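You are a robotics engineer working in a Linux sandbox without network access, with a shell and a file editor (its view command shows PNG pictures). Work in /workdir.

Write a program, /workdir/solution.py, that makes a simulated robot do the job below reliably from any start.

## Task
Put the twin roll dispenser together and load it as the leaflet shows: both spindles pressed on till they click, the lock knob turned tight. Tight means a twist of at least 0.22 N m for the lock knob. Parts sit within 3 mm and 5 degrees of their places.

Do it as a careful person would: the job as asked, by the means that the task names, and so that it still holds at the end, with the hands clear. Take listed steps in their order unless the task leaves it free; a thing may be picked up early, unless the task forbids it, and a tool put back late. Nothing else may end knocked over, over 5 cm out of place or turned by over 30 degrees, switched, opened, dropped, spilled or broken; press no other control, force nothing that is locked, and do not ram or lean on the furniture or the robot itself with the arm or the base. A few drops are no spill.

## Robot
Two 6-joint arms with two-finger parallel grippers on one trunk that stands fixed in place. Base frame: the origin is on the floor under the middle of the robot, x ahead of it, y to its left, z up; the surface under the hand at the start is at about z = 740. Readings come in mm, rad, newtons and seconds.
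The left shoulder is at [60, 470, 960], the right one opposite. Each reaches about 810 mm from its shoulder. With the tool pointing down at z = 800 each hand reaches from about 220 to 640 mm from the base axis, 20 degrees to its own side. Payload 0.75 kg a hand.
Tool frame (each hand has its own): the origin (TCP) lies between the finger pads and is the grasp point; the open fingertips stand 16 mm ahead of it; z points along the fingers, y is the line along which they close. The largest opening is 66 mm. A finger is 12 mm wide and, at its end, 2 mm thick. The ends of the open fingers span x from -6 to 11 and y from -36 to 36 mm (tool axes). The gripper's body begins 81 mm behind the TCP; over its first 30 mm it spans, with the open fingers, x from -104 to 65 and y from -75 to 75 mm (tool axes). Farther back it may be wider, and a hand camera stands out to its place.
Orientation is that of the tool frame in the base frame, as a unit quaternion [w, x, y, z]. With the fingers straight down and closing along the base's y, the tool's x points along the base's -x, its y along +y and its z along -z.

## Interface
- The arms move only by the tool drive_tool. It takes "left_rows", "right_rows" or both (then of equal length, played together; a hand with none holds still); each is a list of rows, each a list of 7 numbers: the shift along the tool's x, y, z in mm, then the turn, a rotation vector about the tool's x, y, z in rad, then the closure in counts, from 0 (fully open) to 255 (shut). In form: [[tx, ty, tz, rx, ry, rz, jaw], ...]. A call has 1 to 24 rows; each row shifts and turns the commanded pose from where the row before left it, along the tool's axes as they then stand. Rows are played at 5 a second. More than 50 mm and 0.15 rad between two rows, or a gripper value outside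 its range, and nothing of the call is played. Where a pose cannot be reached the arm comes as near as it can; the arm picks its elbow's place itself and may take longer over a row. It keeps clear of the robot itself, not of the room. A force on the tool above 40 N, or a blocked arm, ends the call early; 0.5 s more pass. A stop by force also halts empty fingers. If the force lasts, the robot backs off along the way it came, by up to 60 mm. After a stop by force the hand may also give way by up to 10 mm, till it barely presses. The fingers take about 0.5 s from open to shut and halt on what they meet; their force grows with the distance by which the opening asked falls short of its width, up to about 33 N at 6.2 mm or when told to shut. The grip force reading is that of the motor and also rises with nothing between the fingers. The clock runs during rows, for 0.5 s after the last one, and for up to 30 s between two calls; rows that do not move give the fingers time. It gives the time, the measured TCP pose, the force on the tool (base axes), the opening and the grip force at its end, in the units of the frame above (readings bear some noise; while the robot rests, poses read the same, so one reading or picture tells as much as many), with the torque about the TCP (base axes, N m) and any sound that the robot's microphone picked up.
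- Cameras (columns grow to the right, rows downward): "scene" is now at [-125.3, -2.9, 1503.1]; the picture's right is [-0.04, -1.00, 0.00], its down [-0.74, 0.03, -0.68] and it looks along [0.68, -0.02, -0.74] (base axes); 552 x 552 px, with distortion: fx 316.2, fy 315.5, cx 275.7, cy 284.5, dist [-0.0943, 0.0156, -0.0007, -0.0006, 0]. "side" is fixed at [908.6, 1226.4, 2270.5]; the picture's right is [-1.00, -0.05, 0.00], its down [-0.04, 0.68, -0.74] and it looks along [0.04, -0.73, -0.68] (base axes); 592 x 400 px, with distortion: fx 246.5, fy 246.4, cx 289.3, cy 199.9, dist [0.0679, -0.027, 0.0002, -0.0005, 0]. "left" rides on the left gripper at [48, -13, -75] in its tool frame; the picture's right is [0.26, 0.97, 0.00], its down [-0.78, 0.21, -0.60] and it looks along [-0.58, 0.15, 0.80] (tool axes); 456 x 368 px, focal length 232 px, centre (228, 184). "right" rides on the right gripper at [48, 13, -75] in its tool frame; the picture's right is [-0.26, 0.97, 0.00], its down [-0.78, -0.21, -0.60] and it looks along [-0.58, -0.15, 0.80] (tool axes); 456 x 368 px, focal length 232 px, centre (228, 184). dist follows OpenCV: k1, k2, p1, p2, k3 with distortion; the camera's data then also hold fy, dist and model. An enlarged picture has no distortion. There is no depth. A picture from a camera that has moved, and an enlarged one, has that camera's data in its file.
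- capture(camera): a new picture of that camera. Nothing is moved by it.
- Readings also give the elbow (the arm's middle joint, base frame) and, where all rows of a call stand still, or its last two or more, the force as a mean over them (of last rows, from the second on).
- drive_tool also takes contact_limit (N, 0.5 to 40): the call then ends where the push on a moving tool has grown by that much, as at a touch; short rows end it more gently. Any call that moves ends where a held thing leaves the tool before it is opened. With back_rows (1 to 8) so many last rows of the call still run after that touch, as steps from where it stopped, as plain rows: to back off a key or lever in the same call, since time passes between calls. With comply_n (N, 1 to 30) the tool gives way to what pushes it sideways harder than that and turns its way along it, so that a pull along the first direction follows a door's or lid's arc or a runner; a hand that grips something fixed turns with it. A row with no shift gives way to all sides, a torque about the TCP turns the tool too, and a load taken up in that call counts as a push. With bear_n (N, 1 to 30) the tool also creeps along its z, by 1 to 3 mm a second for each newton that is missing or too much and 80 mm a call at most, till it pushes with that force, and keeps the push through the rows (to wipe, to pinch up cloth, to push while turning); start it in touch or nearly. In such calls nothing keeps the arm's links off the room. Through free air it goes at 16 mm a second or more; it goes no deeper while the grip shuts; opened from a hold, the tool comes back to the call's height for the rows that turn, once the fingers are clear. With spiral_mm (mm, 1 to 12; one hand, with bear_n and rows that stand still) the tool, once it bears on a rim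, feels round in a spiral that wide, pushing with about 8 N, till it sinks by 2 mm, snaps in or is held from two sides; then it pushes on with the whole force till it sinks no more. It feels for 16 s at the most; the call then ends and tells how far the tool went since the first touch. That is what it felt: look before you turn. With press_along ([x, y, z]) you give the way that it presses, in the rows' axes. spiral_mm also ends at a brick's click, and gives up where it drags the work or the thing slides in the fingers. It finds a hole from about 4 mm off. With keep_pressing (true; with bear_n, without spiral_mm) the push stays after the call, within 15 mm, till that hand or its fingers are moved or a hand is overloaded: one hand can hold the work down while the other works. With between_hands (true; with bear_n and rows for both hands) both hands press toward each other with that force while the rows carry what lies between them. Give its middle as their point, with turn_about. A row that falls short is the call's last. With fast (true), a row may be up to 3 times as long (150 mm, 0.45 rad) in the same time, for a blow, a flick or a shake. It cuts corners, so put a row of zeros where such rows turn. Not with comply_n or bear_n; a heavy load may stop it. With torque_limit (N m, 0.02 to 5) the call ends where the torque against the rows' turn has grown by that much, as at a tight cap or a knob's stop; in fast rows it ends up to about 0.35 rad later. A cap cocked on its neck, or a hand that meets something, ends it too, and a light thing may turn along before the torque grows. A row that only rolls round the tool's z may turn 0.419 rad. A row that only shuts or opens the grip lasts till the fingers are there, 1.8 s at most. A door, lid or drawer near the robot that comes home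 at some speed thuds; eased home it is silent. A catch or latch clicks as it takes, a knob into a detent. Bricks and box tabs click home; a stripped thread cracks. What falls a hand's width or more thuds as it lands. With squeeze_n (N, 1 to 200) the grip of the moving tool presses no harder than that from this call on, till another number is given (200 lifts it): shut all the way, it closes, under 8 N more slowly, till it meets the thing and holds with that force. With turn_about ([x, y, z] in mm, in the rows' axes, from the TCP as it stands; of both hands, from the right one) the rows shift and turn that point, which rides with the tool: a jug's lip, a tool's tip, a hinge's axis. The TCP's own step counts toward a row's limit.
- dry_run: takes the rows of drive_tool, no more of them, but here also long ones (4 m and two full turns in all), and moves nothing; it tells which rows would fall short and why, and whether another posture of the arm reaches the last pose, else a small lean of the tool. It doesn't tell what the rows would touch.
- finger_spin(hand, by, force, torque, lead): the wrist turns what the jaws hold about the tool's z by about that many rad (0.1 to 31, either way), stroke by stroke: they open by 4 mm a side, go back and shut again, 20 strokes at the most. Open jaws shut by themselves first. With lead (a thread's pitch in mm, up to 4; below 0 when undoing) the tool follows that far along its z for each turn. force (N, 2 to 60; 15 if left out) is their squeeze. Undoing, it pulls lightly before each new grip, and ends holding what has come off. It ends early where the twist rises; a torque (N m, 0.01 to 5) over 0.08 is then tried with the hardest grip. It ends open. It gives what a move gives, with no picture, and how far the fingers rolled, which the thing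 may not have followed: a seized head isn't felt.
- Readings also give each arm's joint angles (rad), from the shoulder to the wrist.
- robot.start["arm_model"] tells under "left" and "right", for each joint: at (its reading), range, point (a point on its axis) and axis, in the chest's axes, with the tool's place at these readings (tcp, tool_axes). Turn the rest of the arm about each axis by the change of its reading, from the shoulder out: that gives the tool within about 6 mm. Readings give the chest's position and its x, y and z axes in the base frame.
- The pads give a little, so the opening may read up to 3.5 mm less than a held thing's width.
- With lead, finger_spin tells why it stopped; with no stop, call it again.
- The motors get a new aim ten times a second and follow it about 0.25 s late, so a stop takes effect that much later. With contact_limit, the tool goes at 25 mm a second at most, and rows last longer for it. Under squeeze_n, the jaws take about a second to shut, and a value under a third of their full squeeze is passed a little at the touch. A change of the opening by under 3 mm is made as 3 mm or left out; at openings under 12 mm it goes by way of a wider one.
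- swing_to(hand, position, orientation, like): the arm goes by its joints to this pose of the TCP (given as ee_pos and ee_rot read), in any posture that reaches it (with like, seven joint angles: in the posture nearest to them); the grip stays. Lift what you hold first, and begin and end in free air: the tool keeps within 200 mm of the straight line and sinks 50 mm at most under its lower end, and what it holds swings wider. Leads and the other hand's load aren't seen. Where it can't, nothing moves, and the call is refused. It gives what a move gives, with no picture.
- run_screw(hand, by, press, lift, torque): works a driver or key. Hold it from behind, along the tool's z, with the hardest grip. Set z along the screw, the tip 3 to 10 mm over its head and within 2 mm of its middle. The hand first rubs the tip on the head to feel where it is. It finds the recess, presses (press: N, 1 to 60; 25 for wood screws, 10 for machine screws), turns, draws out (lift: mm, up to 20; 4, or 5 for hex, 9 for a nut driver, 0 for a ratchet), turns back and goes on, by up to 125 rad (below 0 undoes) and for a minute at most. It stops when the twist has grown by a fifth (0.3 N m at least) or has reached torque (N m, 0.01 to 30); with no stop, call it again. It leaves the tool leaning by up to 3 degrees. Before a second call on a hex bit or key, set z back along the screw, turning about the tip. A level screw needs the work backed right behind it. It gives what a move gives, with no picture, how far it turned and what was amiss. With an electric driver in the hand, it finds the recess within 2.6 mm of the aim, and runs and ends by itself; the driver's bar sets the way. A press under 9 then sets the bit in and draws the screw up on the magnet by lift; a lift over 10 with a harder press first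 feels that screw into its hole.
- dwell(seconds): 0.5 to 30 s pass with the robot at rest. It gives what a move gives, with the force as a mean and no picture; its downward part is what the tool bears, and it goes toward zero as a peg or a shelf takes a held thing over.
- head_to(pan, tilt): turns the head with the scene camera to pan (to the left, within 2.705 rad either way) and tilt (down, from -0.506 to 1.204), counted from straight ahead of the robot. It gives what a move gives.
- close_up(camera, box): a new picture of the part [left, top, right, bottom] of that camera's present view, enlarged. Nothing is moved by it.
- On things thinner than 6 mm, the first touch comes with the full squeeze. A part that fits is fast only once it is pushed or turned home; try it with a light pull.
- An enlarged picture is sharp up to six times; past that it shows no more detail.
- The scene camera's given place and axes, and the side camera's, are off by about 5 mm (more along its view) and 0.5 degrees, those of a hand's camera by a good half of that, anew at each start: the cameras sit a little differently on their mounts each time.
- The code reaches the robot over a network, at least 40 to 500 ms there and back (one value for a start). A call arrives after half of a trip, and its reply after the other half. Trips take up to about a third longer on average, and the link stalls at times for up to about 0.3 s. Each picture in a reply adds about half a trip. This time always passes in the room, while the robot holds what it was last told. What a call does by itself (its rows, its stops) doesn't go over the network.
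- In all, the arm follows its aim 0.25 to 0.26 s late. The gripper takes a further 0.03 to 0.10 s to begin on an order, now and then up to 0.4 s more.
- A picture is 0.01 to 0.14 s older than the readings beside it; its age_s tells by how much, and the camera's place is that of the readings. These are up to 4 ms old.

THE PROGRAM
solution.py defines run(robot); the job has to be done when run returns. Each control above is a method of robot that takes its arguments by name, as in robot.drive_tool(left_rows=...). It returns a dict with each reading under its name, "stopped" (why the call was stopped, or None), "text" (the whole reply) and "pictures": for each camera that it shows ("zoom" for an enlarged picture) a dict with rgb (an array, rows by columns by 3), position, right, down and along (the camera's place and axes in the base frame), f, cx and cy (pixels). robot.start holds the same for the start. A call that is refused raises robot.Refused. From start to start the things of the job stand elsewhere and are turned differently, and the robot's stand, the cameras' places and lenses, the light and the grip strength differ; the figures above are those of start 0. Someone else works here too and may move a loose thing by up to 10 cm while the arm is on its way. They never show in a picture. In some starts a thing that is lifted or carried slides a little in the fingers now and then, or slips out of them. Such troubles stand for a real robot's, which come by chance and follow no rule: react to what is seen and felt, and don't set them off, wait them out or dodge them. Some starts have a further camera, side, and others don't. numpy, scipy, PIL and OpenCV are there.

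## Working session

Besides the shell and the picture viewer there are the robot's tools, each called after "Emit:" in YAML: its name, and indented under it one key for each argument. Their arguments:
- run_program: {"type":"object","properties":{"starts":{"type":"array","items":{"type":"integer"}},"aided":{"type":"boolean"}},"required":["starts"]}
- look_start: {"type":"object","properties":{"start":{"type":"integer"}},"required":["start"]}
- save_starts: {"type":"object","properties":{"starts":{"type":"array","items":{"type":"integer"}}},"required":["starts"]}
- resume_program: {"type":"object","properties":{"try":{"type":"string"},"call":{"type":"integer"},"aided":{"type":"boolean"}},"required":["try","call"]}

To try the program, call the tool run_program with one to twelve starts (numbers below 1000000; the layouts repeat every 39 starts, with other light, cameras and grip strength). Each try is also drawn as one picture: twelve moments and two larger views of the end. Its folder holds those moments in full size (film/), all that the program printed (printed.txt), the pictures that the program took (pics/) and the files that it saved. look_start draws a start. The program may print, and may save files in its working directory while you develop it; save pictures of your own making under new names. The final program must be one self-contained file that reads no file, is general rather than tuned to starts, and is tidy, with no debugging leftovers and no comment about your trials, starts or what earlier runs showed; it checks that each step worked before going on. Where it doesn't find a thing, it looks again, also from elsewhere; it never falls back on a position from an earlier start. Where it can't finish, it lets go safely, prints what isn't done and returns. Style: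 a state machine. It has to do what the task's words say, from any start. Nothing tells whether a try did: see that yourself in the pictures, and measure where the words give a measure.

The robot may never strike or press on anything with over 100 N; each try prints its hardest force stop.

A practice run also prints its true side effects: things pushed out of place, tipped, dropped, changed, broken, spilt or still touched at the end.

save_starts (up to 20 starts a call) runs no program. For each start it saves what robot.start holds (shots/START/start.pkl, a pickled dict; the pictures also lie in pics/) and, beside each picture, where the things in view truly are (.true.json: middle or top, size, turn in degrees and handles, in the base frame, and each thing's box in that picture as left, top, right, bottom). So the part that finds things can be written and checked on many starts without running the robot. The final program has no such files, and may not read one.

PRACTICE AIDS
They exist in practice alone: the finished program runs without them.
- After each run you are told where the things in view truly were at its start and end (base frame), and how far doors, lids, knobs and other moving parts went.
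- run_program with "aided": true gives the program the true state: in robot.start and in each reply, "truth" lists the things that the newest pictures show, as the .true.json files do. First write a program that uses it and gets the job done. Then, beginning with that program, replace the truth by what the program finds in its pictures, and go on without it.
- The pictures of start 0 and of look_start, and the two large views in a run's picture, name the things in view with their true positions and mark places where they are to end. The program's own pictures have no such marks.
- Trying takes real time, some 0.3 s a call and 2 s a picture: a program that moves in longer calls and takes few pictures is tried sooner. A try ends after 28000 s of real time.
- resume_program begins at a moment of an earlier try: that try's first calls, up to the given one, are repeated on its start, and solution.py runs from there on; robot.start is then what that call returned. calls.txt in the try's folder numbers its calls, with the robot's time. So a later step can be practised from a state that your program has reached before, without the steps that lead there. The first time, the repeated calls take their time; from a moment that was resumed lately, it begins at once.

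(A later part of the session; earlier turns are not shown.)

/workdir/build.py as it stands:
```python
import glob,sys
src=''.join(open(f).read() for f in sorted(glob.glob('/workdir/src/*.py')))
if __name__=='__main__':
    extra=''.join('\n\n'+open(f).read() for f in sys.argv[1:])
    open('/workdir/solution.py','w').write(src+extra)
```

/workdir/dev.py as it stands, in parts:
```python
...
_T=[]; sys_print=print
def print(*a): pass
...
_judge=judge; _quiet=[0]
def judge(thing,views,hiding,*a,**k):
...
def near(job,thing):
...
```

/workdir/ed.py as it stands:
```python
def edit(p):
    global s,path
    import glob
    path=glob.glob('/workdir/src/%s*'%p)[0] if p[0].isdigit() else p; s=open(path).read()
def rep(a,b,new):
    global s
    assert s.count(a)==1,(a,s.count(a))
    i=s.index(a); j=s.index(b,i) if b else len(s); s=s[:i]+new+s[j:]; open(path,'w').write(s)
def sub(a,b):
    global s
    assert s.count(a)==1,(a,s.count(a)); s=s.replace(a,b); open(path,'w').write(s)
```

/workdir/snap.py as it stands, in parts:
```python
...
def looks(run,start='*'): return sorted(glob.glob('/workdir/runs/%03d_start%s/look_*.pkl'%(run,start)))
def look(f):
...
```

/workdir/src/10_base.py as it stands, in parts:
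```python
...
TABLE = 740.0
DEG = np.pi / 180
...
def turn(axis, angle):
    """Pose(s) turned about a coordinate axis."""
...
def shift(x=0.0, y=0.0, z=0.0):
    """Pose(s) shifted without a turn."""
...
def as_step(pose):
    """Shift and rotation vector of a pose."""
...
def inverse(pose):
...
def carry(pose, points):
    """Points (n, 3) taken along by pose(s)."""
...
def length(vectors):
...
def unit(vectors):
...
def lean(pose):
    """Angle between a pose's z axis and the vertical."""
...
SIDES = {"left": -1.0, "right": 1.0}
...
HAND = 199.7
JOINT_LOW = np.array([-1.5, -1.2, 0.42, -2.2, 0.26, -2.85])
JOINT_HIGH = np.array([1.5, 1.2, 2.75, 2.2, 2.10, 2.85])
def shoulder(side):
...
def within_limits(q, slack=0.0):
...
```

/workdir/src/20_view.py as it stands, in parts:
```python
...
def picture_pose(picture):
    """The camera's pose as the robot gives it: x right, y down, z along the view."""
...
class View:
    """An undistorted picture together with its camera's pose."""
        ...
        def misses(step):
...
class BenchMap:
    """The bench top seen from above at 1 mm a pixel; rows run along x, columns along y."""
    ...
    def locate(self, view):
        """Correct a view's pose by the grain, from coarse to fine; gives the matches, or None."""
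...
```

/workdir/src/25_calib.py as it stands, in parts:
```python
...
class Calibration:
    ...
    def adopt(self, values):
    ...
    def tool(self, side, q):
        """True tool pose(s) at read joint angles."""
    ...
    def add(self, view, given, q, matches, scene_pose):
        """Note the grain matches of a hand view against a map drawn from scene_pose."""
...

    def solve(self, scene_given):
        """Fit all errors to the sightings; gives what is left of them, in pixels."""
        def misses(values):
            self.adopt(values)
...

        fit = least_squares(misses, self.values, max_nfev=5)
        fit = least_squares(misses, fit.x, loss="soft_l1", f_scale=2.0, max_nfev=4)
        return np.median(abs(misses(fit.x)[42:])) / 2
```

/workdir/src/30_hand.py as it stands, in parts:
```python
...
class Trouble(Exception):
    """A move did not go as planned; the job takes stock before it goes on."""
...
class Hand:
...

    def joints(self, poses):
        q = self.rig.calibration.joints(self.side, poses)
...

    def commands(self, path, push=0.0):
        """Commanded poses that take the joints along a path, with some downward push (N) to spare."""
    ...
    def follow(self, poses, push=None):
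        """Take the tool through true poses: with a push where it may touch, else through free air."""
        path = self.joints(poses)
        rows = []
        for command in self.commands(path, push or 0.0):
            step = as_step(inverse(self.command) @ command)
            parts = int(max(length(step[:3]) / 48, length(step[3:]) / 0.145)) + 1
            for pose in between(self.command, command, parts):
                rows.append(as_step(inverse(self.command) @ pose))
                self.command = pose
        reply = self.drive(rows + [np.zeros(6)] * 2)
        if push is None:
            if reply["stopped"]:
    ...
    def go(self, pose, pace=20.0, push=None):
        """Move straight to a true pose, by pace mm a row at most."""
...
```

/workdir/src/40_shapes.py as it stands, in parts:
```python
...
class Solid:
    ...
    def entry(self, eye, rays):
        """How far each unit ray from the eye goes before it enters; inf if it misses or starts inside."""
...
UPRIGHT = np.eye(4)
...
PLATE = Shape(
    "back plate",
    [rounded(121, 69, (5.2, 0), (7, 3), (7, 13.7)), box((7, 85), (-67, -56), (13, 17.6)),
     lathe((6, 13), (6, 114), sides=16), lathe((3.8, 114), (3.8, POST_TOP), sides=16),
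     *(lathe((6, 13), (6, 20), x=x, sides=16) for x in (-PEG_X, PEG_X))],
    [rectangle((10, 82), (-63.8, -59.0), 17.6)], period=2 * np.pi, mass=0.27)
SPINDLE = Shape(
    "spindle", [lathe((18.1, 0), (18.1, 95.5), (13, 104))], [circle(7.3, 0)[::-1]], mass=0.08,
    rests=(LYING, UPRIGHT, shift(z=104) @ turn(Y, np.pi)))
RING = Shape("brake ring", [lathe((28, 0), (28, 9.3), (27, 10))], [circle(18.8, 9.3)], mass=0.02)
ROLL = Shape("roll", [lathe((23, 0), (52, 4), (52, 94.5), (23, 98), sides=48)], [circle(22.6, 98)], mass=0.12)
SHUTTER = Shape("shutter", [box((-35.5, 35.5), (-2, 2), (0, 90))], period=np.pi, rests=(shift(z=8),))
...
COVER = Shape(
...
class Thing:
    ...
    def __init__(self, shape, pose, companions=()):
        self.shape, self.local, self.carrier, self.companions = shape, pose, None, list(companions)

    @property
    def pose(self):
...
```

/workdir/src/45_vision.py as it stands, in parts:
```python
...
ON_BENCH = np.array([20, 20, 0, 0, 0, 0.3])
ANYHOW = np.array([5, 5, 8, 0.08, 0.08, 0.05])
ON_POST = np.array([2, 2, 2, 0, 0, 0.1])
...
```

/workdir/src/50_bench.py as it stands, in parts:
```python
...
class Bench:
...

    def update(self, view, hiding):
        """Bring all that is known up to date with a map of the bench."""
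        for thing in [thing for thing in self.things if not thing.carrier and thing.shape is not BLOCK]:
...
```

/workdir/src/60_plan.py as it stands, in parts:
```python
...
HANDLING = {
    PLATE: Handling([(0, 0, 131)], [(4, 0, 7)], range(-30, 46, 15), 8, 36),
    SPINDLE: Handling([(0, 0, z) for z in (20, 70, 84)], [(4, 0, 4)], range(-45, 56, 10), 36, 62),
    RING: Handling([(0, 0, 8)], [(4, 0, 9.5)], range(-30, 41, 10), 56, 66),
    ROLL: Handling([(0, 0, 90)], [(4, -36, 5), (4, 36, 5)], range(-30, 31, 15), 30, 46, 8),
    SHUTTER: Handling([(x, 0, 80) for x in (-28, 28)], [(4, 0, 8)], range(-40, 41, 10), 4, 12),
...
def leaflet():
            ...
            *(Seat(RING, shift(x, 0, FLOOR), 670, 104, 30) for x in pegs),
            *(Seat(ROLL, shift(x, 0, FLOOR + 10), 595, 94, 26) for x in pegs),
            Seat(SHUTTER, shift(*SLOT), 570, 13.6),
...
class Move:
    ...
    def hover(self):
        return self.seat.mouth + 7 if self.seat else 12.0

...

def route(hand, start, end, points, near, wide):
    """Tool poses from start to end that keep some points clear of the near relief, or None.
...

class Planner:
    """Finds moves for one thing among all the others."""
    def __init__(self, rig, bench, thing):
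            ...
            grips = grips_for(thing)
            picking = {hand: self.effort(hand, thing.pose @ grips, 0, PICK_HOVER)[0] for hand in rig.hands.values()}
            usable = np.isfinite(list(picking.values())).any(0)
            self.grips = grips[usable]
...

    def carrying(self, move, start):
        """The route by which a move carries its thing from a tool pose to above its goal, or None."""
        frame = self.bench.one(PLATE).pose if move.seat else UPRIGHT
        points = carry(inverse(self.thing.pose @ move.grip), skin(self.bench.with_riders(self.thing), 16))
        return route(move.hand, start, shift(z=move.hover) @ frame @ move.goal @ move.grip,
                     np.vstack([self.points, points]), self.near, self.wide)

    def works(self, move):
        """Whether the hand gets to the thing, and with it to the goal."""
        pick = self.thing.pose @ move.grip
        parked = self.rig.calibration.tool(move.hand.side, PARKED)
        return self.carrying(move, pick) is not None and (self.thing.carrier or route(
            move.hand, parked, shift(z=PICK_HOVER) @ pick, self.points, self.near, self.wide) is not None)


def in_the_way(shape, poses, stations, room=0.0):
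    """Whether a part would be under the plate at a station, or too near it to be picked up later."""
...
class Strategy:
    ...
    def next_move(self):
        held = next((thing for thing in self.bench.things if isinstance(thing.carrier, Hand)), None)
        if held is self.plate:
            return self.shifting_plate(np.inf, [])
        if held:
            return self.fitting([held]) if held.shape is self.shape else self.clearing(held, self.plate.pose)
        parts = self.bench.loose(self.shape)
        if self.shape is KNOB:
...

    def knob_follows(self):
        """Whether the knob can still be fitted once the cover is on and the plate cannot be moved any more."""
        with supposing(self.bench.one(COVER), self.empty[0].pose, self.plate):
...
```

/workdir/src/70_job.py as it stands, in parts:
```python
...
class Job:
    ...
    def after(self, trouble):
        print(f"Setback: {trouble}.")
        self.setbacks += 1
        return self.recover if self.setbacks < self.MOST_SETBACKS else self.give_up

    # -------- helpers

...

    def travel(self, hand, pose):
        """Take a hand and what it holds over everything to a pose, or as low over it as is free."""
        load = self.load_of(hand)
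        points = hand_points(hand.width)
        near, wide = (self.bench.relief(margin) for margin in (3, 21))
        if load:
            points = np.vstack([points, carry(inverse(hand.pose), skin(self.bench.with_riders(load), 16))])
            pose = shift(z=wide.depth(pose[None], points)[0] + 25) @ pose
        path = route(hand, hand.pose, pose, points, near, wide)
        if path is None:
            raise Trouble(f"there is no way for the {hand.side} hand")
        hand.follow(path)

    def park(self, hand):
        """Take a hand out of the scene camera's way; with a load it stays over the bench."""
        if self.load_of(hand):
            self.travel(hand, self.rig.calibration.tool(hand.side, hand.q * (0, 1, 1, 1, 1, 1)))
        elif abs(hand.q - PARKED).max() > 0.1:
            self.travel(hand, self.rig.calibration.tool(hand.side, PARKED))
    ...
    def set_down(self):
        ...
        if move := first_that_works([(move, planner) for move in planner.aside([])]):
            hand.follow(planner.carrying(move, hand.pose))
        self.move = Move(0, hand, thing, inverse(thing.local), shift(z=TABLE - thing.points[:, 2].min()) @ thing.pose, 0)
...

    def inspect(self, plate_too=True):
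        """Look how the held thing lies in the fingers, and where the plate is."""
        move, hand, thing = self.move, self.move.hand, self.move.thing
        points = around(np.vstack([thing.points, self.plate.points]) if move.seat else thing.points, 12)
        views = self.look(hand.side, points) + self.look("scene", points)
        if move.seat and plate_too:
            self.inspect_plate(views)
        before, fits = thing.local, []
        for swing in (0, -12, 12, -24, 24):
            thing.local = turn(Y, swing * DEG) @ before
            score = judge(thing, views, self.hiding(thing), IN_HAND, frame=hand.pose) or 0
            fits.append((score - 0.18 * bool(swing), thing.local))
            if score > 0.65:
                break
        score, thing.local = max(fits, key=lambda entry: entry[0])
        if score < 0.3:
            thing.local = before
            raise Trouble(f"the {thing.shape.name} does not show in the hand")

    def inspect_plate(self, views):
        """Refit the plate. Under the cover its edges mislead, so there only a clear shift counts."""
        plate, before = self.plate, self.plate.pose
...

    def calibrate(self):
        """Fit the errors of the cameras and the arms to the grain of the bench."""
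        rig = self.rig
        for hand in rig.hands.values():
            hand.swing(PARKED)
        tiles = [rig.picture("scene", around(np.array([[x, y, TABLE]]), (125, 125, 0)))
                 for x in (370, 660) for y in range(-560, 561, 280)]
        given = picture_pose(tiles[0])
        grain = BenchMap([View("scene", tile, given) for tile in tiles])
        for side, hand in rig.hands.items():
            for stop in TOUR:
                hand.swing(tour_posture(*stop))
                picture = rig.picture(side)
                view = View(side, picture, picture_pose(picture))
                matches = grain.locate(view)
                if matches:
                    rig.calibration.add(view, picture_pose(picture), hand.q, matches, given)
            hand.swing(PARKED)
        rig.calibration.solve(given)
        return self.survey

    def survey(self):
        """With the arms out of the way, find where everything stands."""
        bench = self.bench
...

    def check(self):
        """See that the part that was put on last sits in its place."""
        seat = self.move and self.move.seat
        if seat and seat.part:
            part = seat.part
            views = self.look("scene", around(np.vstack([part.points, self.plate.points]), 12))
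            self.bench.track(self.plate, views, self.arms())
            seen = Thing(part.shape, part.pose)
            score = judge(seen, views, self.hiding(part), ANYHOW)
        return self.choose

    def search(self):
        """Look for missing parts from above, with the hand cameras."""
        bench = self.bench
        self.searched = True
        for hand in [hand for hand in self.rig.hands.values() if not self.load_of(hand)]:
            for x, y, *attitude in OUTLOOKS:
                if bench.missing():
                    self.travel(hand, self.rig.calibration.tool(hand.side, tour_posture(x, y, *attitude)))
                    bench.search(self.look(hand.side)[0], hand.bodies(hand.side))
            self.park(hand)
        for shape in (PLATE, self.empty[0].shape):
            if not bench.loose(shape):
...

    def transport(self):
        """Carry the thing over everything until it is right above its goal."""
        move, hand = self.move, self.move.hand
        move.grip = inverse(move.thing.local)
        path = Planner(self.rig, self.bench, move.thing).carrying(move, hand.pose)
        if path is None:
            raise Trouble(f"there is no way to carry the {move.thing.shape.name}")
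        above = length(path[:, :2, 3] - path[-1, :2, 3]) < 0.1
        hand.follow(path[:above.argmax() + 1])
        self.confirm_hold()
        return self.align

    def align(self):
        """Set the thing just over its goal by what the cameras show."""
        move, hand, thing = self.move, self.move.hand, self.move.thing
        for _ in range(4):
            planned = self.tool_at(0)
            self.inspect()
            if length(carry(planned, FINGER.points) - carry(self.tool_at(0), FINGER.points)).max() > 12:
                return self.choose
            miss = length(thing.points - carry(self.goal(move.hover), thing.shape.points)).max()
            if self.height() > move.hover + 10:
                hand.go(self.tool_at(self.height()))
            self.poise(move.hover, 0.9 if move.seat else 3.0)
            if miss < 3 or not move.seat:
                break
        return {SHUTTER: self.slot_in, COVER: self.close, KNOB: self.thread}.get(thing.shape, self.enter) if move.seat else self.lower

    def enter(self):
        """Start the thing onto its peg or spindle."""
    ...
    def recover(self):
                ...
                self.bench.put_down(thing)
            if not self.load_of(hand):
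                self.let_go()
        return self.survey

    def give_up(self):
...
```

```bash
cd /workdir && for f in runs/0{4,5}*/calls.log; do grep -l "left the tool" $f; done | while read f; do echo "== $f"; grep -B1 "left the tool" $f | cut -c1-130; done; echo; grep -h -A12 "held thing left" runs/054_start{0,2,6,7}/trace.txt | grep -v "check$\|choose$\|recover$\|survey$" | cut -c1-140 | grep -v TROUBLE | head -60
```

```text
== runs/054_start0/calls.log
186 324.4 drive_tool left {'squeeze_n': 200.0} p[613.4, 93.0, 768.6] F[12.8, -7.2, -0.6] w36.9 g32.3  
187 327.1 drive_tool left {} p[612.7, 91.9, 864.0] F[0.6, -0.7, -0.1] w0.0 g22.6 stopped in row 8 (left hand): the held thing left
--
371 660.7 drive_tool left {} p[305.0, 38.9, 1008.4] F[-4.5, 7.8, -4.1] w30.7 g5.4  
374 668.3 drive_tool left {} p[555.9, 437.8, 866.1] F[3.1, -0.1, 0.7] w11.5 g0.1 stopped in row 24 (left hand): the held thing lef
== runs/054_start2/calls.log
461 828.9 drive_tool right {'squeeze_n': 200.0} p[618.4, -428.5, 873.3] F[-1.5, 0.0, 4.4] w41.1 g25.7  
462 831.1 drive_tool right {} p[619.7, -429.7, 910.9] F[-0.9, 0.9, 0.6] w0.0 g20.7 stopped in row 6 (right hand): the held thing l
--
479 867.4 drive_tool right {'squeeze_n': 200.0} p[614.1, -434.1, 873.2] F[7.4, -1.5, 9.6] w41.1 g25.9  
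480 870.7 drive_tool right {} p[602.2, -328.6, 938.4] F[5.6, 1.3, 1.8] w0.0 g20.5 stopped in row 11 (right hand): the held thing l
== runs/054_start6/calls.log
337 589.5 drive_tool left {'squeeze_n': 8} p[607.2, 351.8, 837.1] F[-2.6, 0.9, -0.6] w30.0 g6.5  
338 592.7 drive_tool left {} p[604.2, 329.0, 880.5] F[4.9, -1.6, 1.1] w0.4 g0.1 stopped in row 8 (left hand): the held thing left 
== runs/054_start7/calls.log
357 704.9 drive_tool left {} p[312.5, 68.1, 1005.4] F[5.9, -8.6, 0.3] w29.8 g6.6  
360 712.4 drive_tool left {} p[533.8, 453.1, 868.7] F[1.4, 0.0, 2.5] w15.8 g0.0 stopped in row 24 (left hand): the held thing left

   ! 187 stopped in row 8 (left hand): the held thing left the tool; the commanded pose is now the measured one stopped in row 8 (left hand)
   fit shutter ['s'] 0.95 [-1.88  0.92 -0.03] [-0.86 -1.75 -0.03]
   fit spindle ['s'] 0.17 [5.58 1.47 0.  ] [-0.   -0.    2.02]
196 340s approach spindle left seat cost 3.8 pitch 56->35 rise 0
   fit spindle ['l'] 0.61 [ 0.49 -0.45  0.  ] [-0.    0.   -0.16]
199 355s grip
    w 34.40
204 363s transport
207 376s align
--
   ! 374 stopped in row 24 (left hand): the held thing left the tool; the commanded pose is now the measured one stopped in row 24 (left han
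   fit roll ['s'] 0.06 [-2.99 -1.09  0.  ] [0. 0. 0.]
   fit shutter ['s'] 0.95 [-1.87  0.93 -0.03] [-0.88 -1.77 -0.02]
383 679s approach roll left seat cost 0.6 pitch 0->0 rise 16
   fit roll ['l'] 0.68 [-0.21 -0.2   0.  ] [0. 0. 0.]
386 688s grip
    w 31.00
392 698s transport
394 705s align
--
   ! 462 stopped in row 6 (right hand): the held thing left the tool; the commanded pose is now the measured one stopped in row 6 (right han
   fit cover ['s'] 0.83 [-7.75 -2.98  0.  ] [0.   0.   1.35]
471 846s approach cover right seat cost 0.4 pitch 20->20 rise 0
   fit cover ['r'] 0.85 [ 0.11 -0.81  0.  ] [0.   0.   0.15]
474 858s grip
    w 41.10
479 867s transport
   ! 480 stopped in row 11 (right hand): the held thing left the tool; the commanded pose is now the measured one stopped in row 11 (right h
   fit cover ['s'] 0.06 [ 0.02 -0.29  0.  ] [0.   0.   0.07]
489 882s approach cover right seat cost 0.2 pitch 20->20 rise 0
   fit cover ['r'] 0.75 [ 0.21 -0.68  0.  ] [0.   0.   0.14]
492 896s grip
    w 41.70
500 909s transport
502 916s align
   fit back plate ['r', 's'] 0.88 [-0.01 -0.04  0.  ] [ 0.    0.   -0.13]
--
   ! 338 stopped in row 8 (left hand): the held thing left the tool; the commanded pose is now the measured one stopped in row 8 (left hand)
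   fit roll ['s'] 0.36 [5.04 1.03 0.  ] [ 0.  0. -0.]
347 604s approach roll left seat cost 0.6 pitch 0->0 rise 16
   fit roll ['l'] 0.93 [-0.51  0.2   0.  ] [0. 0. 0.]
350 614s grip
    w 29.60
355 623s transport
356 628s align
   fit back plate ['l', 's'] 0.87 [-0.15  0.    0.  ] [0.   0.   0.07]
--
   ! 360 stopped in row 24 (left hand): the held thing left the tool; the commanded pose is now the measured one stopped in row 24 (left han
   fit roll ['s'] 0.07 [0.88 0.68 0.  ] [0. 0. 0.]
369 724s approach roll left seat cost 0.6 pitch 0->0 rise 16
   fit roll ['l'] 0.93 [-0.51 -0.1   0.  ] [0. 0. 0.]
372 736s grip
    w 30.00
377 747s transport
378 752s align
   fit back plate ['l', 's'] 0.88 [-0.12 -0.    0.  ] [0.   0.   0.04]
```

```bash
cd /workdir && python3 - <<'E'
import sys,glob; sys.path.insert(0,'/workdir')
from tools import *
fs=sorted(glob.glob('/workdir/runs/054_start0/v_37[23]*'))+sorted(glob.glob('/workdir/runs/054_start7/v_35[89]*'))+sorted(glob.glob('/workdir/runs/054_start6/v_4[23]*'))[1:3]
print(fs)
ims=[im(f) for f in fs]
sheet([cv2.resize(i,(i.shape[1]*400//i.shape[0],400),interpolation=cv2.INTER_AREA) for i in ims],2,'/workdir/tmp/a.png')
E
cat > an20.py <<'E'
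from snap import *
for f in ('054_start0/look_373','054_start7/look_359'):
    d=look('/workdir/runs/%s.pkl'%f); T=d['moved']; print(T.middle.round(),lean(T.pose)/DEG,[(t['centre'],t['tilt']) for t in d['truth'] if 'toilet' in t['name']], d['hands']['left'][2][:3,3].round(),d['hands']['left'][1])
E
python3 an20.py
```

```text
['/workdir/runs/054_start0/v_372_left.jpg', '/workdir/runs/054_start0/v_373_scene.jpg', '/workdir/runs/054_start7/v_358_left.jpg', '/workdir/runs/054_start7/v_359_scene.jpg', '/workdir/runs/054_start6/v_430_left.jpg', '/workdir/runs/054_start6/v_431_scene.jpg']
[327.  66. 962.] 0.2089981881163333 [([332.0, -63.0, 803.0], 0), ([329.0, 52.0, 947.0], 15)] [ 304.   38. 1007.] 30.7
[347.  78. 962.] 0.06584685470635807 [([338.0, 79.0, 943.0], 15), ([739.0, 298.0, 789.0], 0)] [ 313.   67. 1006.] 29.8
```

View /workdir/tmp/a.png

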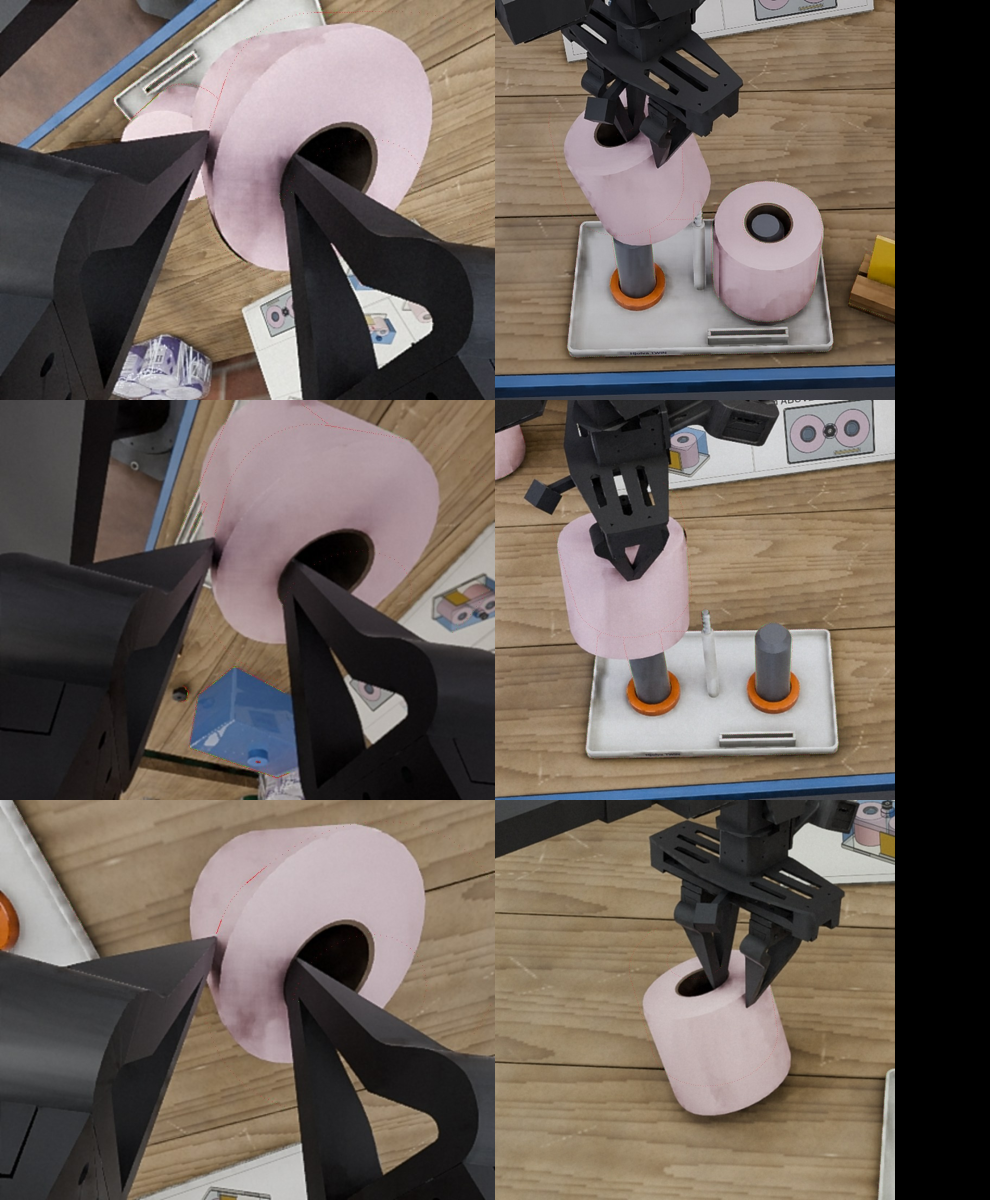

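```bash
cd /workdir && cp -r src tmp/src_054 && cat > e.py <<'E'
from ed import *
edit('10')
sub("JOINT_LOW = np.array([-1.5, -1.2, 0.42, -2.2, 0.26, -2.85])","JOINT_LOW = np.array([-1.5, -1.2, 0.62, -2.2, 0.26, -2.85])")
edit('30')
rep('    def joints(self, poses):','    def commands(self','''    def joints(self, poses, stretch=600.0):
        """Joint readings for true poses, as near as the arm comes.

        It draws in to keep the wrist within a stretch of the shoulder; at the wrist's limit the tool leans.
        """
        calibration, poses = self.rig.calibration, poses.copy()
        wrist = (inverse(calibration.mount[self.side]) @ poses @ shift(z=-HAND))[..., :3, 3] - shoulder(self.side)
        spare = np.sqrt(np.maximum(stretch ** 2 - wrist[..., 2] ** 2, 0)) - length(wrist[..., :2])
        poses[..., :2, 3] += np.minimum(spare, 0)[..., None] * unit(wrist[..., :2])
        q = calibration.joints(self.side, poses)
        q[..., 4] = np.minimum(q[..., 4], JOINT_HIGH[4] + 0.07)
        return q

''')
sub('''        """Take the tool through true poses: with a push where it may touch, else through free air."""
        path = self.joints(poses)
        rows = []
        for command in self.commands(path, push or 0.0):
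            step = as_step(inverse(self.command) @ command)
            parts = int(max(length(step[:3]) / 48, length(step[3:]) / 0.145)) + 1
''','''        """Take the tool through true poses: with a push where it may touch, else through free air.

        The straighter the elbow, the slower it goes, as the joints' friction then reads as a large force.
        """
        path = self.joints(poses)
        rows = []
        for command, elbow in zip(self.commands(path, push or 0.0), path[:, 2]):
            step = as_step(inverse(self.command) @ command)
            pace = np.interp(elbow, (0.7, 1.4), (0.15, 1)) if push is None else 1
            parts = int(max(length(step[:3]) / 48, length(step[3:]) / 0.145) / pace) + 1
''')
edit('60')
sub("range(-30, 46, 15), 8, 36)","range(-20, 56, 15), 8, 36)")
sub("ROLL: Handling([(0, 0, 90)], [(4, -36, 5), (4, 36, 5)], range(-30, 31, 15), 30, 46, 8)","ROLL: Handling([(0, 0, 80)], [(4, -36, 5), (4, 36, 5)], range(-30, 31, 15), 30, 46, 8)")
sub("595, 94, 26)","585, 94, 36)")
rep('def route(hand','class Planner','''def levelled(poses, share):
    """Tool poses turned about the wrist, so that on its way from the first to the last the load tilts no more than it must."""
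    upward = unit(np.outer(1 - share, poses[0, 2, :3]) + np.outer(share, poses[-1, 2, :3]))
    upward = np.einsum("nij,nj->ni", poses[:, :3, :3], upward)
    righting = unit(np.cross(upward, (0, 0, 1))) * np.arccos(upward[:, 2:].clip(-1, 1))
    wrists = poses @ shift(z=-HAND)
    wrists[:, :3, :3] = Rotation.from_rotvec(righting).as_matrix() @ wrists[:, :3, :3]
    return wrists @ shift(z=HAND)


def arch_over(hand, poses, points, near, wide):
    """Raise a crossing until some points clear the near relief and, as far as the arm reaches, are well above the wide one.

    Gives the way up, across and down, the clearance that it lacks, and whether it is sound.
    """
    steps = np.arange(len(poses))
    slope = 10 * np.maximum(abs(steps - steps[:, None]) - 1, 0)

    def arch(need):
        lift = (need.clip(0, 300) - slope).max(1)
        return np.minimum(np.maximum.accumulate(lift), np.maximum.accumulate(lift[::-1])[::-1])

    def reached(aims):
        """Joint angles and poses that the arm takes for some aims, and how far these stray from them."""
        q = hand.joints(aims, 593)
        tools = hand.rig.calibration.tool(hand.side, q)
        return q, tools, length(tools[..., :3, 3] - aims[..., :3, 3]) + 300 * length(tools[..., :3, 2] - aims[..., :3, 2])

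    ladder = np.arange(0, 240, 8.0)
    ceiling = np.r_[0, ladder][(reached(shift(z=ladder[:, None]) @ poses)[2] < 50).cumprod(0).sum(0)]
    lift = least = wanted = np.zeros(len(poses))
    for _ in range(3):
        _, tools, stray = reached(shift(z=lift) @ poses)
        if stray.max() > 1 or not wanted.any():
            touching = np.maximum(near.depth(tools, points) + 1.3 * near.margin,
                                  platform_depth(hand, tools, hand_points(hand.OPENING)) + 8)
            least, wanted = np.maximum([least, wanted], [arch(lift + touching), arch(lift + wide.depth(tools, points) + 32)])
            lift = np.maximum(least, np.minimum(wanted, (ceiling + slope).min(1)))
    up, down = (np.r_[np.linspace(0, height, int(height / 16) + 2), height] for height in lift[[0, -1]])
    q, path, stray = reached(np.concatenate([shift(z=up) @ poses[0], (shift(z=lift) @ poses)[::3],
                                             shift(z=down[::-1]) @ poses[-1]]))
    sound = (within_limits(q, 0.08).all() and abs(np.diff(q, axis=0)).max() < 0.45 and stray.max() < 70
             and (near.depth(path[stray > 5], points) < 0).all())
    return path, np.maximum(wanted - lift, 0).mean() + stray.mean() / 4, sound


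def route(hand, start, end, points, near, wide):
    """Tool poses from start to end that take some points over a relief, and whether that way is sound."""
    first, last = hand.joints(np.array([start, end]))
    rows = int((abs(last - first) / (0.045, 0.08, 0.08, 0.1, 0.1, 0.1)).max()) + 4
    share = (1 - np.cos(np.linspace(0, np.pi, 3 * rows + 1))) / 2
    ways = []
    for level, tuck in itertools.product((True, False), (0, 0.3, 0.6)):
        bulge = np.outer(np.sin(np.pi * share), (0, -tuck, tuck, 0, 0, 0))
        poses = hand.rig.calibration.tool(hand.side, first + np.outer(share, last - first) + bulge)
        path, lack, sound = arch_over(hand, levelled(poses, share) if level else poses, points, near, wide)
        ways.append((not sound, not level if sound else level, lack + 5 * tuck, path))
        if sound and lack < 1.5 or tuck == 0.6 and not min(way[0] for way in ways):
            break
    flawed, *_, path = min(ways, key=lambda way: way[:3])
    return path, not flawed


''')
rep('    def carrying(self, move, start):','def in_the_way','''    def carrying(self, move, start):
        """The route by which a move carries its thing from a tool pose to above its goal."""
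        frame = self.bench.one(PLATE).pose if move.seat else UPRIGHT
        points = carry(inverse(self.thing.pose @ move.grip), skin(self.bench.with_riders(self.thing), 16))
        return route(move.hand, start, shift(z=move.hover) @ frame @ move.goal @ move.grip,
                     np.vstack([self.points, points]), self.near, self.wide)

    def works(self, move):
        """Whether the hand gets to the thing, and with it to the goal."""
        pick = self.thing.pose @ move.grip
        parked = self.rig.calibration.tool(move.hand.side, PARKED)
        return self.thing.carrier or (self.carrying(move, pick)[1] and route(
            move.hand, parked, shift(z=PICK_HOVER) @ pick, self.points, self.near, self.wide)[1])


''')
E
python3 e.py; cat simplan.py sp.sh
```

```text
import build,sys,time,tools; exec(build.src)
exec(open('viz.py').read())
np.set_printoptions(precision=2,suppress=True,linewidth=200)
class FakeRobot:
    Refused=Exception
    def __init__(s,k): s.start=tools.load(k)
def setup(k):
    J=Job(FakeRobot(k)); tr=tools.truth(k); B=J.bench; B.things=from_truth(tr)
    P=Relief.places(); near=min(t.points[:,0].min() for t in B.things)-15
    B.top=(P[...,0]>near)&(abs(P[...,1])<720)
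    for t in tr:
        if 'leaflet' in t['name']:
            s=t['size']; B.ground=Relief(B.ground,[(shift(*t['centre'][:2],TABLE)@turn(Z,t['yaw']*DEG),box((-s[0]/2,s[0]/2),(-s[1]/2,s[1]/2),(0,t['foot_top_z'][1]-TABLE)))],3).heights
    B.bare=B.top&(B.ground<=TABLE)
    for h in J.rig.hands.values(): h.q=PARKED.copy()
    return J
def play(k):
    J=setup(k); out=[]; t0=time.time()
    for n in range(26):
        try:
            if not J.empty: break
            J.choose()
        except Trouble as e: out.append('FAIL '+str(e)); break
        m=J.move; t=m.thing; tool=J.goal()@m.grip
        ab={PLATE:'P',SPINDLE:'s',RING:'r',ROLL:'R',SHUTTER:'Sh',COVER:'C',KNOB:'k'}[t.shape]
        d='%s%s'%(ab,'<' if m.hand.side=='left' else '>')+('%.0f'%m.cost if m.cost>2.5 else '')
        if m.rise>18: d+='^'
        if not m.seat: d='['+d+' %d,%d'%tuple(m.goal[:2,3])+(' %d°'%(wrap(heading(m.goal)-heading(t.pose))/DEG) if t.shape is PLATE else '')+']'
        out.append(d); t.put_on(J.plate if m.seat else None); t.pose=J.goal()
        if m.seat: m.seat.part=t
    print(k,'%.0fs'%(time.time()-t0),' '.join(out),flush=True)
if __name__=='__main__':
    for k in (map(int,sys.argv[1:]) if len(sys.argv)>1 else range(39)): play(k)
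export OMP_NUM_THREADS=1 OPENBLAS_NUM_THREADS=1; cd /workdir
(python3 simplan.py $(seq 0 19) > tmp/p1.txt 2>&1 &  python3 simplan.py $(seq 20 38) > tmp/p2.txt 2>&1; wait); cut -c1-230 tmp/p1.txt tmp/p2.txt
```

```bash
cd /workdir && cat > e.py <<'E'
from ed import *
edit('60')
sub('''        return self.thing.carrier or (self.carrying(move, pick)[1] and route(
''','''        return self.carrying(move, pick)[1] and (self.thing.carrier or route(
''')
sub("return self.seat.mouth + 7 if self.seat else 12.0","return self.seat.mouth + 7 if self.seat else 22.0")
sub('''            picking = {hand: self.effort(hand, thing.pose @ grips, 0, PICK_HOVER)[0] for hand in rig.hands.values()}
''','''            variety = thing.mishaps * np.random.default_rng(thing.mishaps).random(len(grips))
            picking = {hand: self.effort(hand, thing.pose @ grips, variety, PICK_HOVER)[0] for hand in rig.hands.values()}
''')
sub('''        if held is self.plate:
            return self.shifting_plate(np.inf, [])
        if held:
            return self.fitting([held]) if held.shape is self.shape else self.clearing(held, self.plate.pose)
''','''        if held:
            return self.going_on(held)
''')
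sub('''    def knob_follows(self):
''','''    def going_on(self, held):
        """The best move for a part that is in the hand; after repeated mishaps it is put down for a new grip."""
        if held is self.plate:
            move = self.shifting_plate(np.inf, [])
        else:
            fits = held.shape is self.shape and (held.mishaps < 2 or held.shape is SHUTTER)
            move = fits and self.fitting([held]) or self.clearing(held, self.plate.pose)
        planner = Planner(self.rig, self.bench, held)
        return move or first_that_works([(move, planner) for move in planner.aside([])])

    def knob_follows(self):
''')
edit('40')
sub('''        self.shape, self.local, self.carrier, self.companions = shape, pose, None, list(companions)
''','''        self.shape, self.local, self.carrier, self.companions = shape, pose, None, list(companions)
        self.mishaps = 0
''')
edit('70')
sub('''        self.setbacks += 1
''','''        self.setbacks += 1
        if self.move:
            self.move.thing.mishaps += 1
''')
rep('    def travel(self, hand, pose):','    def park(self','''    def travel(self, hand, pose):
        """Take a hand over everything to a pose; with a load it stays as low over that pose as is free."""
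        load = self.load_of(hand)
        points = hand_points(hand.width)
        near, wide = (self.bench.relief(margin) for margin in (3, 21))
        if load:
            points = np.vstack([points, carry(inverse(hand.pose), skin(self.bench.with_riders(load), 16))])
            pose = shift(z=wide.depth(pose[None], points)[0] + 40) @ pose
        hand.follow(route(hand, hand.pose, pose, points, near, wide)[0])

''')
sub('''            self.travel(hand, self.rig.calibration.tool(hand.side, hand.q * (0, 1, 1, 1, 1, 1)))
''','''            self.travel(hand, self.rig.calibration.tool(hand.side, hand.q * (0, 1, 1, 1, 1, 1)))
''')
sub("            hand.follow(planner.carrying(move, hand.pose))","            hand.follow(planner.carrying(move, hand.pose)[0])")
rep('    def inspect(self, plate_too=True):','    def inspect_plate','''    def inspect(self, plate_too=True):
        """Look how the held thing lies in the fingers, and where the plate is."""
        hand, thing = self.move.hand, self.move.thing
        points = around(np.vstack([thing.points, self.plate.points]), 12)
        views = self.look(hand.side, points) + self.look("scene", points)
        if plate_too:
            self.inspect_plate(views)
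        before, fits = thing.local, []
        for slide, swing in itertools.product((0, 10), (0, -12, 12, -24, 24)):
            thing.pose = shift(z=-slide) @ hand.pose @ turn(Y, swing * DEG) @ before
            score = judge(thing, views, self.hiding(thing), IN_HAND, frame=hand.pose) or 0
            fits.append((score - 0.18 * bool(swing) - 0.1 * bool(slide), thing.local))
            if score > 0.65:
                break
        score, thing.local = max(fits, key=lambda entry: entry[0])
        if score < 0.3:
            thing.local = before
            thing.mishaps += 1
            raise Trouble(f"the {thing.shape.name} does not show in the hand")

''')
rep('    def calibrate(self):','    def survey(self):','''    def calibrate(self):
        """Fit the errors of the cameras and the arms to the grain of the bench."""
        rig, calibration = self.rig, self.rig.calibration
        for hand in rig.hands.values():
            hand.swing(PARKED)
        tiles = [rig.picture("scene", around(np.array([[x, y, TABLE]]), (125, 125, 0)))
                 for x in (370, 660) for y in range(-560, 561, 280)]
        given = picture_pose(tiles[0])
        grain = BenchMap([View("scene", tile, given) for tile in tiles])
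        for side, hand in rig.hands.items():
            for x, y, *rest in TOUR if not calibration.knows(side) else ():
                hand.swing(tour_posture(x, y - 25 * (self.setbacks % 3), *rest))
                picture = rig.picture(side)
                view = View(side, picture, picture_pose(picture))
                if matches := grain.locate(view):
                    calibration.add(view, picture_pose(picture), hand.q, matches, given)
            hand.swing(PARKED)
        if not all(map(calibration.knows, SIDES)):
            raise Trouble("a hand camera does not recognise the bench")
        calibration.solve(given)
        return self.survey

''')
rep('    def check(self):','    def search(self):','''    def check(self):
        """See that the part that was put on last sits in its place; if not, it is loose again.

        The spindles and the knob are known to be fast by their click and by the twist.
        """
        seat = self.move and self.move.seat
        if not seat or not seat.part or seat.shape in (SPINDLE, KNOB):
            return self.choose
        part = seat.part
        views = self.look("scene", around(np.vstack([part.points, self.plate.points]), 12))
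        if seat.shape is not COVER:
            self.bench.track(self.plate, views, self.arms())
        seen = self.bench.find_over(part, views, self.arms(), seat.mouth + 12)
        if seen and length(seen.points - part.points).max() < 5:
            return self.choose
        seat.part = None
        self.bench.things.remove(part)
        if seen:
            self.bench.things.append(seen)
        raise Trouble(f"the {seat.shape.name} does not sit in its place")

''')
rep('    def transport(self):','    def enter(self):','''    def transport(self):
        """Carry the thing over everything until it is right above its goal."""
        move, hand = self.move, self.move.hand
        move.grip = inverse(move.thing.local)
        path, _ = Planner(self.rig, self.bench, move.thing).carrying(move, hand.pose)
        if move.seat:
            path = path[:(length(path[:, :2, 3] - path[-1, :2, 3]) < 0.3).argmax() + 1]
        hand.follow(path)
        self.confirm_hold()
        return self.align if move.seat else self.lower

    def align(self):
        """Set the thing just over its seat by what the cameras show."""
        move, hand, thing = self.move, self.move.hand, self.move.thing
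        for _ in range(4):
            planned = self.tool_at(0)
            self.inspect()
            if length(carry(planned, FINGER.points) - carry(self.tool_at(0), FINGER.points)).max() > 12:
                return self.choose
            miss = length(thing.points - carry(self.goal(move.hover), thing.shape.points)).max()
            if self.height() > move.hover + 10:
                hand.go(self.tool_at(self.height()))
            self.poise(move.hover)
            if miss < 3:
                break
        return {SHUTTER: self.slot_in, COVER: self.close, KNOB: self.thread}.get(thing.shape, self.enter)

''')
sub('''            if not self.load_of(hand):
                self.let_go()
        return self.survey
''','''            if not self.load_of(hand):
                self.let_go()
        return self.survey if self.rig.calibration.values.any() else self.calibrate
''')
edit('25')
sub('''    def solve(self, scene_given):
        """Fit all errors to the sightings; gives what is left of them, in pixels."""
''','''    def knows(self, side):
        return sum(sighting[0] == side for sighting in self.sightings) >= 6

    def solve(self, scene_given):
        """Fit all errors to the sightings."""
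''')
sub('''        fit = least_squares(misses, fit.x, loss="soft_l1", f_scale=2.0, max_nfev=4)
        return np.median(abs(misses(fit.x)[42:])) / 2
''','''        self.adopt(least_squares(misses, fit.x, loss="soft_l1", f_scale=2.0, max_nfev=4).x)
''')
edit('50')
sub('''    def update(self, view, hiding):
''','''    def find_over(self, part, views, arms, highest):
        """A part as it shows on the plate, where it is taken to be or caught up to some height above; else None."""
        hiding = [body for body in self.hiding(part, arms) if body[1] is not PLATE.solids[0]]
        fits = []
        for height in np.arange(0, highest, 9):
            seen = Thing(part.shape, shift(z=height) @ part.pose)
            fits.append(((judge(seen, views, hiding, ON_PEG) or 0) - 0.1 * bool(height), seen))
        score, seen = max(fits, key=lambda entry: entry[0])
        return seen if score > 0.35 else None

    def update(self, view, hiding):
''')
edit('45')
sub("ANYHOW = np.array([5, 5, 8, 0.08, 0.08, 0.05])","ON_PEG = np.array([0.5, 0.5, 5, 0.01, 0.01, 0.005])")
E
python3 e.py; cat > an23.py <<'E'
from snap import *
import snap as S
for run in (49,54):
  for f in looks(run):
    d=look(f)
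    if d['state']!='check': continue
    B=Bench(); B.things=d['T']; part=d['moved']
    if part.shape in (SPINDLE,KNOB): continue
    plate=B.one(PLATE); b=plate.pose
    riders=[T for T,t in zip(d['T'],d['things']) if t[2] is True]
    for T in riders: T.put_on(plate)
    if part.shape is not COVER: B.track(plate,[d['view']],d['arms'])
    o=[]
    for dz in (0,-8,-25):
        p=part.pose; part.pose=shift(z=dz)@p
        S._T.clear()
        seen=B.find_over(part,[d['view']],d['arms'],{RING:116,ROLL:106,SHUTTER:26,COVER:151}[part.shape])
        sc=_judge(Thing(part.shape,seen.pose),[d['view']],[b for b in B.hiding(part,d['arms']) if b[1] is not PLATE.solids[0]],ON_PEG) if seen else None
        o.append('%.2f z%.1f m%.1f'%(sc,seen.middle[2]-part.middle[2]+dz,length(seen.points-part.points).max()) if seen else None); part.pose=p
    print(f.split('/')[-2][4:],d['n'],part.shape.name,o)
E
python3 an23.py; rm -f trace.txt
```

```text
start0 224 brake ring ['0.90 z1.0 m1.1', '0.90 z0.9 m9.0', '0.90 z1.1 m26.2']
start0 265 brake ring ['0.96 z-0.9 m1.1', '0.97 z-1.0 m7.1', '0.97 z-0.7 m24.4']
start0 302 roll ['0.81 z1.0 m2.6', '0.81 z0.9 m9.7', '0.81 z1.0 m26.5']
start0 366 roll ['0.82 z1.2 m2.4', '0.82 z1.0 m9.6', '0.82 z1.5 m26.9']
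start27 231 brake ring ['0.92 z-0.2 m0.8', '0.92 z-0.4 m7.8', '0.91 z-0.7 m24.5']
start27 275 brake ring ['0.93 z-0.2 m1.2', '0.93 z-0.4 m7.8', '0.93 z-0.7 m24.6']
start27 316 roll ['0.89 z1.1 m1.6', '0.89 z0.8 m9.1', '0.89 z1.2 m26.6']
start27 371 roll ['0.80 z0.6 m1.9', '0.79 z0.4 m8.7', '0.79 z0.7 m26.0']
start27 408 shutter ['0.75 z-1.7 m2.6', '0.73 z-3.0 m5.4', '0.73 z-9.4 m15.8']
start27 530 cover ['0.93 z0.7 m1.1', '0.93 z0.6 m8.9', '0.93 z0.6 m25.9']
start8 280 brake ring ['0.96 z-0.7 m0.9', '0.96 z-0.9 m7.2', '0.96 z-0.5 m24.6']
start8 317 brake ring ['0.94 z1.5 m1.6', '0.94 z1.3 m9.4', '0.94 z1.9 m26.9']
start8 391 roll ['0.86 z-2.1 m3.9', '0.86 z-2.2 m6.9', '0.87 z-2.9 m22.8']
start8 439 roll ['0.68 z2.8 m3.0', '0.68 z2.4 m10.7', '0.69 z3.2 m28.3']
start8 481 shutter ['0.74 z-3.3 m3.7', '0.74 z-4.1 m4.1', '0.65 z-10.7 m14.5']
start8 522 cover ['0.92 z-0.0 m0.4', '0.92 z-0.0 m8.1', '0.92 z-0.0 m25.1']
start0 271 brake ring ['0.92 z-0.4 m0.8', '0.95 z-0.6 m7.5', '0.94 z-0.6 m24.5']
start0 321 brake ring ['0.93 z0.3 m1.3', '0.93 z0.1 m8.4', '0.93 z0.2 m25.3']
start0 361 roll ['0.85 z0.9 m2.1', '0.85 z0.6 m9.1', '0.84 z1.2 m26.7']
start0 428 roll ['0.80 z1.7 m2.2', '0.80 z1.4 m9.7', '0.81 z0.9 m26.1']
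start0 463 shutter ['0.93 z-0.5 m0.7', '0.92 z-0.4 m7.7', '0.73 z-2.5 m22.6']
start0 530 cover ['0.93 z0.3 m0.4', '0.93 z0.2 m8.3', '0.93 z-0.2 m25.0']
start1 214 brake ring ['0.92 z0.4 m1.4', '0.92 z0.3 m8.6', '0.92 z0.3 m25.6']
start10 334 brake ring ['0.93 z0.5 m1.1', '0.92 z0.3 m8.5', '0.93 z0.3 m25.5']
start10 378 brake ring ['0.92 z0.1 m0.9', '0.92 z-0.1 m8.1', '0.92 z-0.0 m25.1']
start10 422 roll ['0.85 z-3.0 m3.7', '0.85 z-3.1 m5.5', '0.86 z-3.8 m21.6']
start10 458 roll ['0.74 z-0.7 m2.0', '0.74 z-0.9 m7.5', '0.74 z-1.3 m23.9']
start2 255 brake ring ['0.91 z1.0 m1.1', '0.91 z0.8 m8.9', '0.92 z1.2 m26.2']
start2 291 brake ring ['0.90 z-0.2 m0.9', '0.90 z-0.4 m7.8', '0.90 z-0.6 m24.6']
start2 339 roll ['0.86 z-2.1 m2.2', '0.86 z-2.2 m5.9', '0.86 z-2.6 m22.5']
start2 412 roll ['0.80 z-1.0 m3.6', '0.80 z-1.2 m7.9', '0.80 z-1.0 m24.4']
start2 453 shutter ['0.75 z-1.4 m1.7', '0.75 z-0.8 m7.3', '0.75 z-0.9 m24.2']
start2 538 cover ['0.92 z0.8 m1.6', '0.92 z0.8 m9.3', '0.93 z0.4 m26.0']
start4 283 brake ring ['0.95 z-0.2 m0.6', '0.95 z-0.4 m7.7', '0.95 z-0.0 m25.0']
start4 329 brake ring ['0.93 z0.2 m1.2', '0.93 z-0.0 m8.2', '0.93 z0.5 m25.6']
start4 371 roll ['0.91 z-1.9 m2.5', '0.91 z-2.0 m6.3', '0.91 z-2.5 m22.6']
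start5 302 brake ring ['0.92 z0.8 m1.1', '0.96 z0.7 m8.8', '0.96 z0.7 m25.8']
start5 350 brake ring ['0.95 z1.2 m1.4', '0.95 z1.0 m9.1', '0.95 z0.5 m25.7']
start5 387 roll ['0.90 z-2.3 m3.1', '0.90 z-2.4 m6.0', '0.90 z-2.9 m22.4']
start5 423 roll ['0.73 z3.0 m3.9', '0.73 z2.7 m11.5', '0.72 z3.1 m28.8']
start5 491 shutter ['0.76 z-3.9 m4.0', '0.75 z-4.7 m3.4', '0.72 z-11.4 m13.7']
start5 537 cover ['0.93 z-0.2 m0.4', '0.93 z-0.2 m7.9', '0.93 z-0.7 m24.6']
start6 283 brake ring ['0.93 z-0.1 m0.5', '0.93 z-0.2 m8.0', '0.93 z-0.0 m25.0']
start6 325 brake ring ['0.90 z0.4 m1.2', '0.90 z0.3 m8.6', '0.90 z0.7 m25.7']
start6 387 roll ['0.80 z1.2 m1.9', '0.80 z1.1 m9.3', '0.80 z1.0 m26.2']
start6 489 roll ['0.80 z1.6 m3.6', '0.80 z1.3 m10.1', '0.80 z1.6 m27.0']
start6 533 shutter ['0.83 z-0.6 m1.0', '0.66 z-6.4 m1.6', '0.71 z-0.3 m24.8']
start6 585 cover ['0.93 z-0.3 m0.7', '0.92 z-0.3 m7.9', '0.93 z-0.5 m24.8']
start7 272 brake ring ['0.95 z0.5 m0.8', '0.95 z0.3 m8.5', '0.95 z0.7 m25.8']
start7 317 brake ring ['0.96 z0.6 m0.7', '0.96 z0.3 m8.5', '0.96 z0.8 m25.9']
start7 413 roll ['0.82 z2.7 m3.2', '0.81 z2.4 m10.5', '0.82 z3.1 m28.3']
start7 486 roll ['0.84 z-0.7 m1.8', '0.84 z-0.8 m7.7', '0.84 z-1.3 m24.2']
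start7 526 shutter ['0.77 z-2.8 m3.0', '0.77 z-3.3 m4.8', '0.72 z-11.0 m14.2']
start7 587 cover ['0.92 z1.0 m1.4', '0.92 z0.9 m9.2', '0.92 z0.7 m25.9']
```

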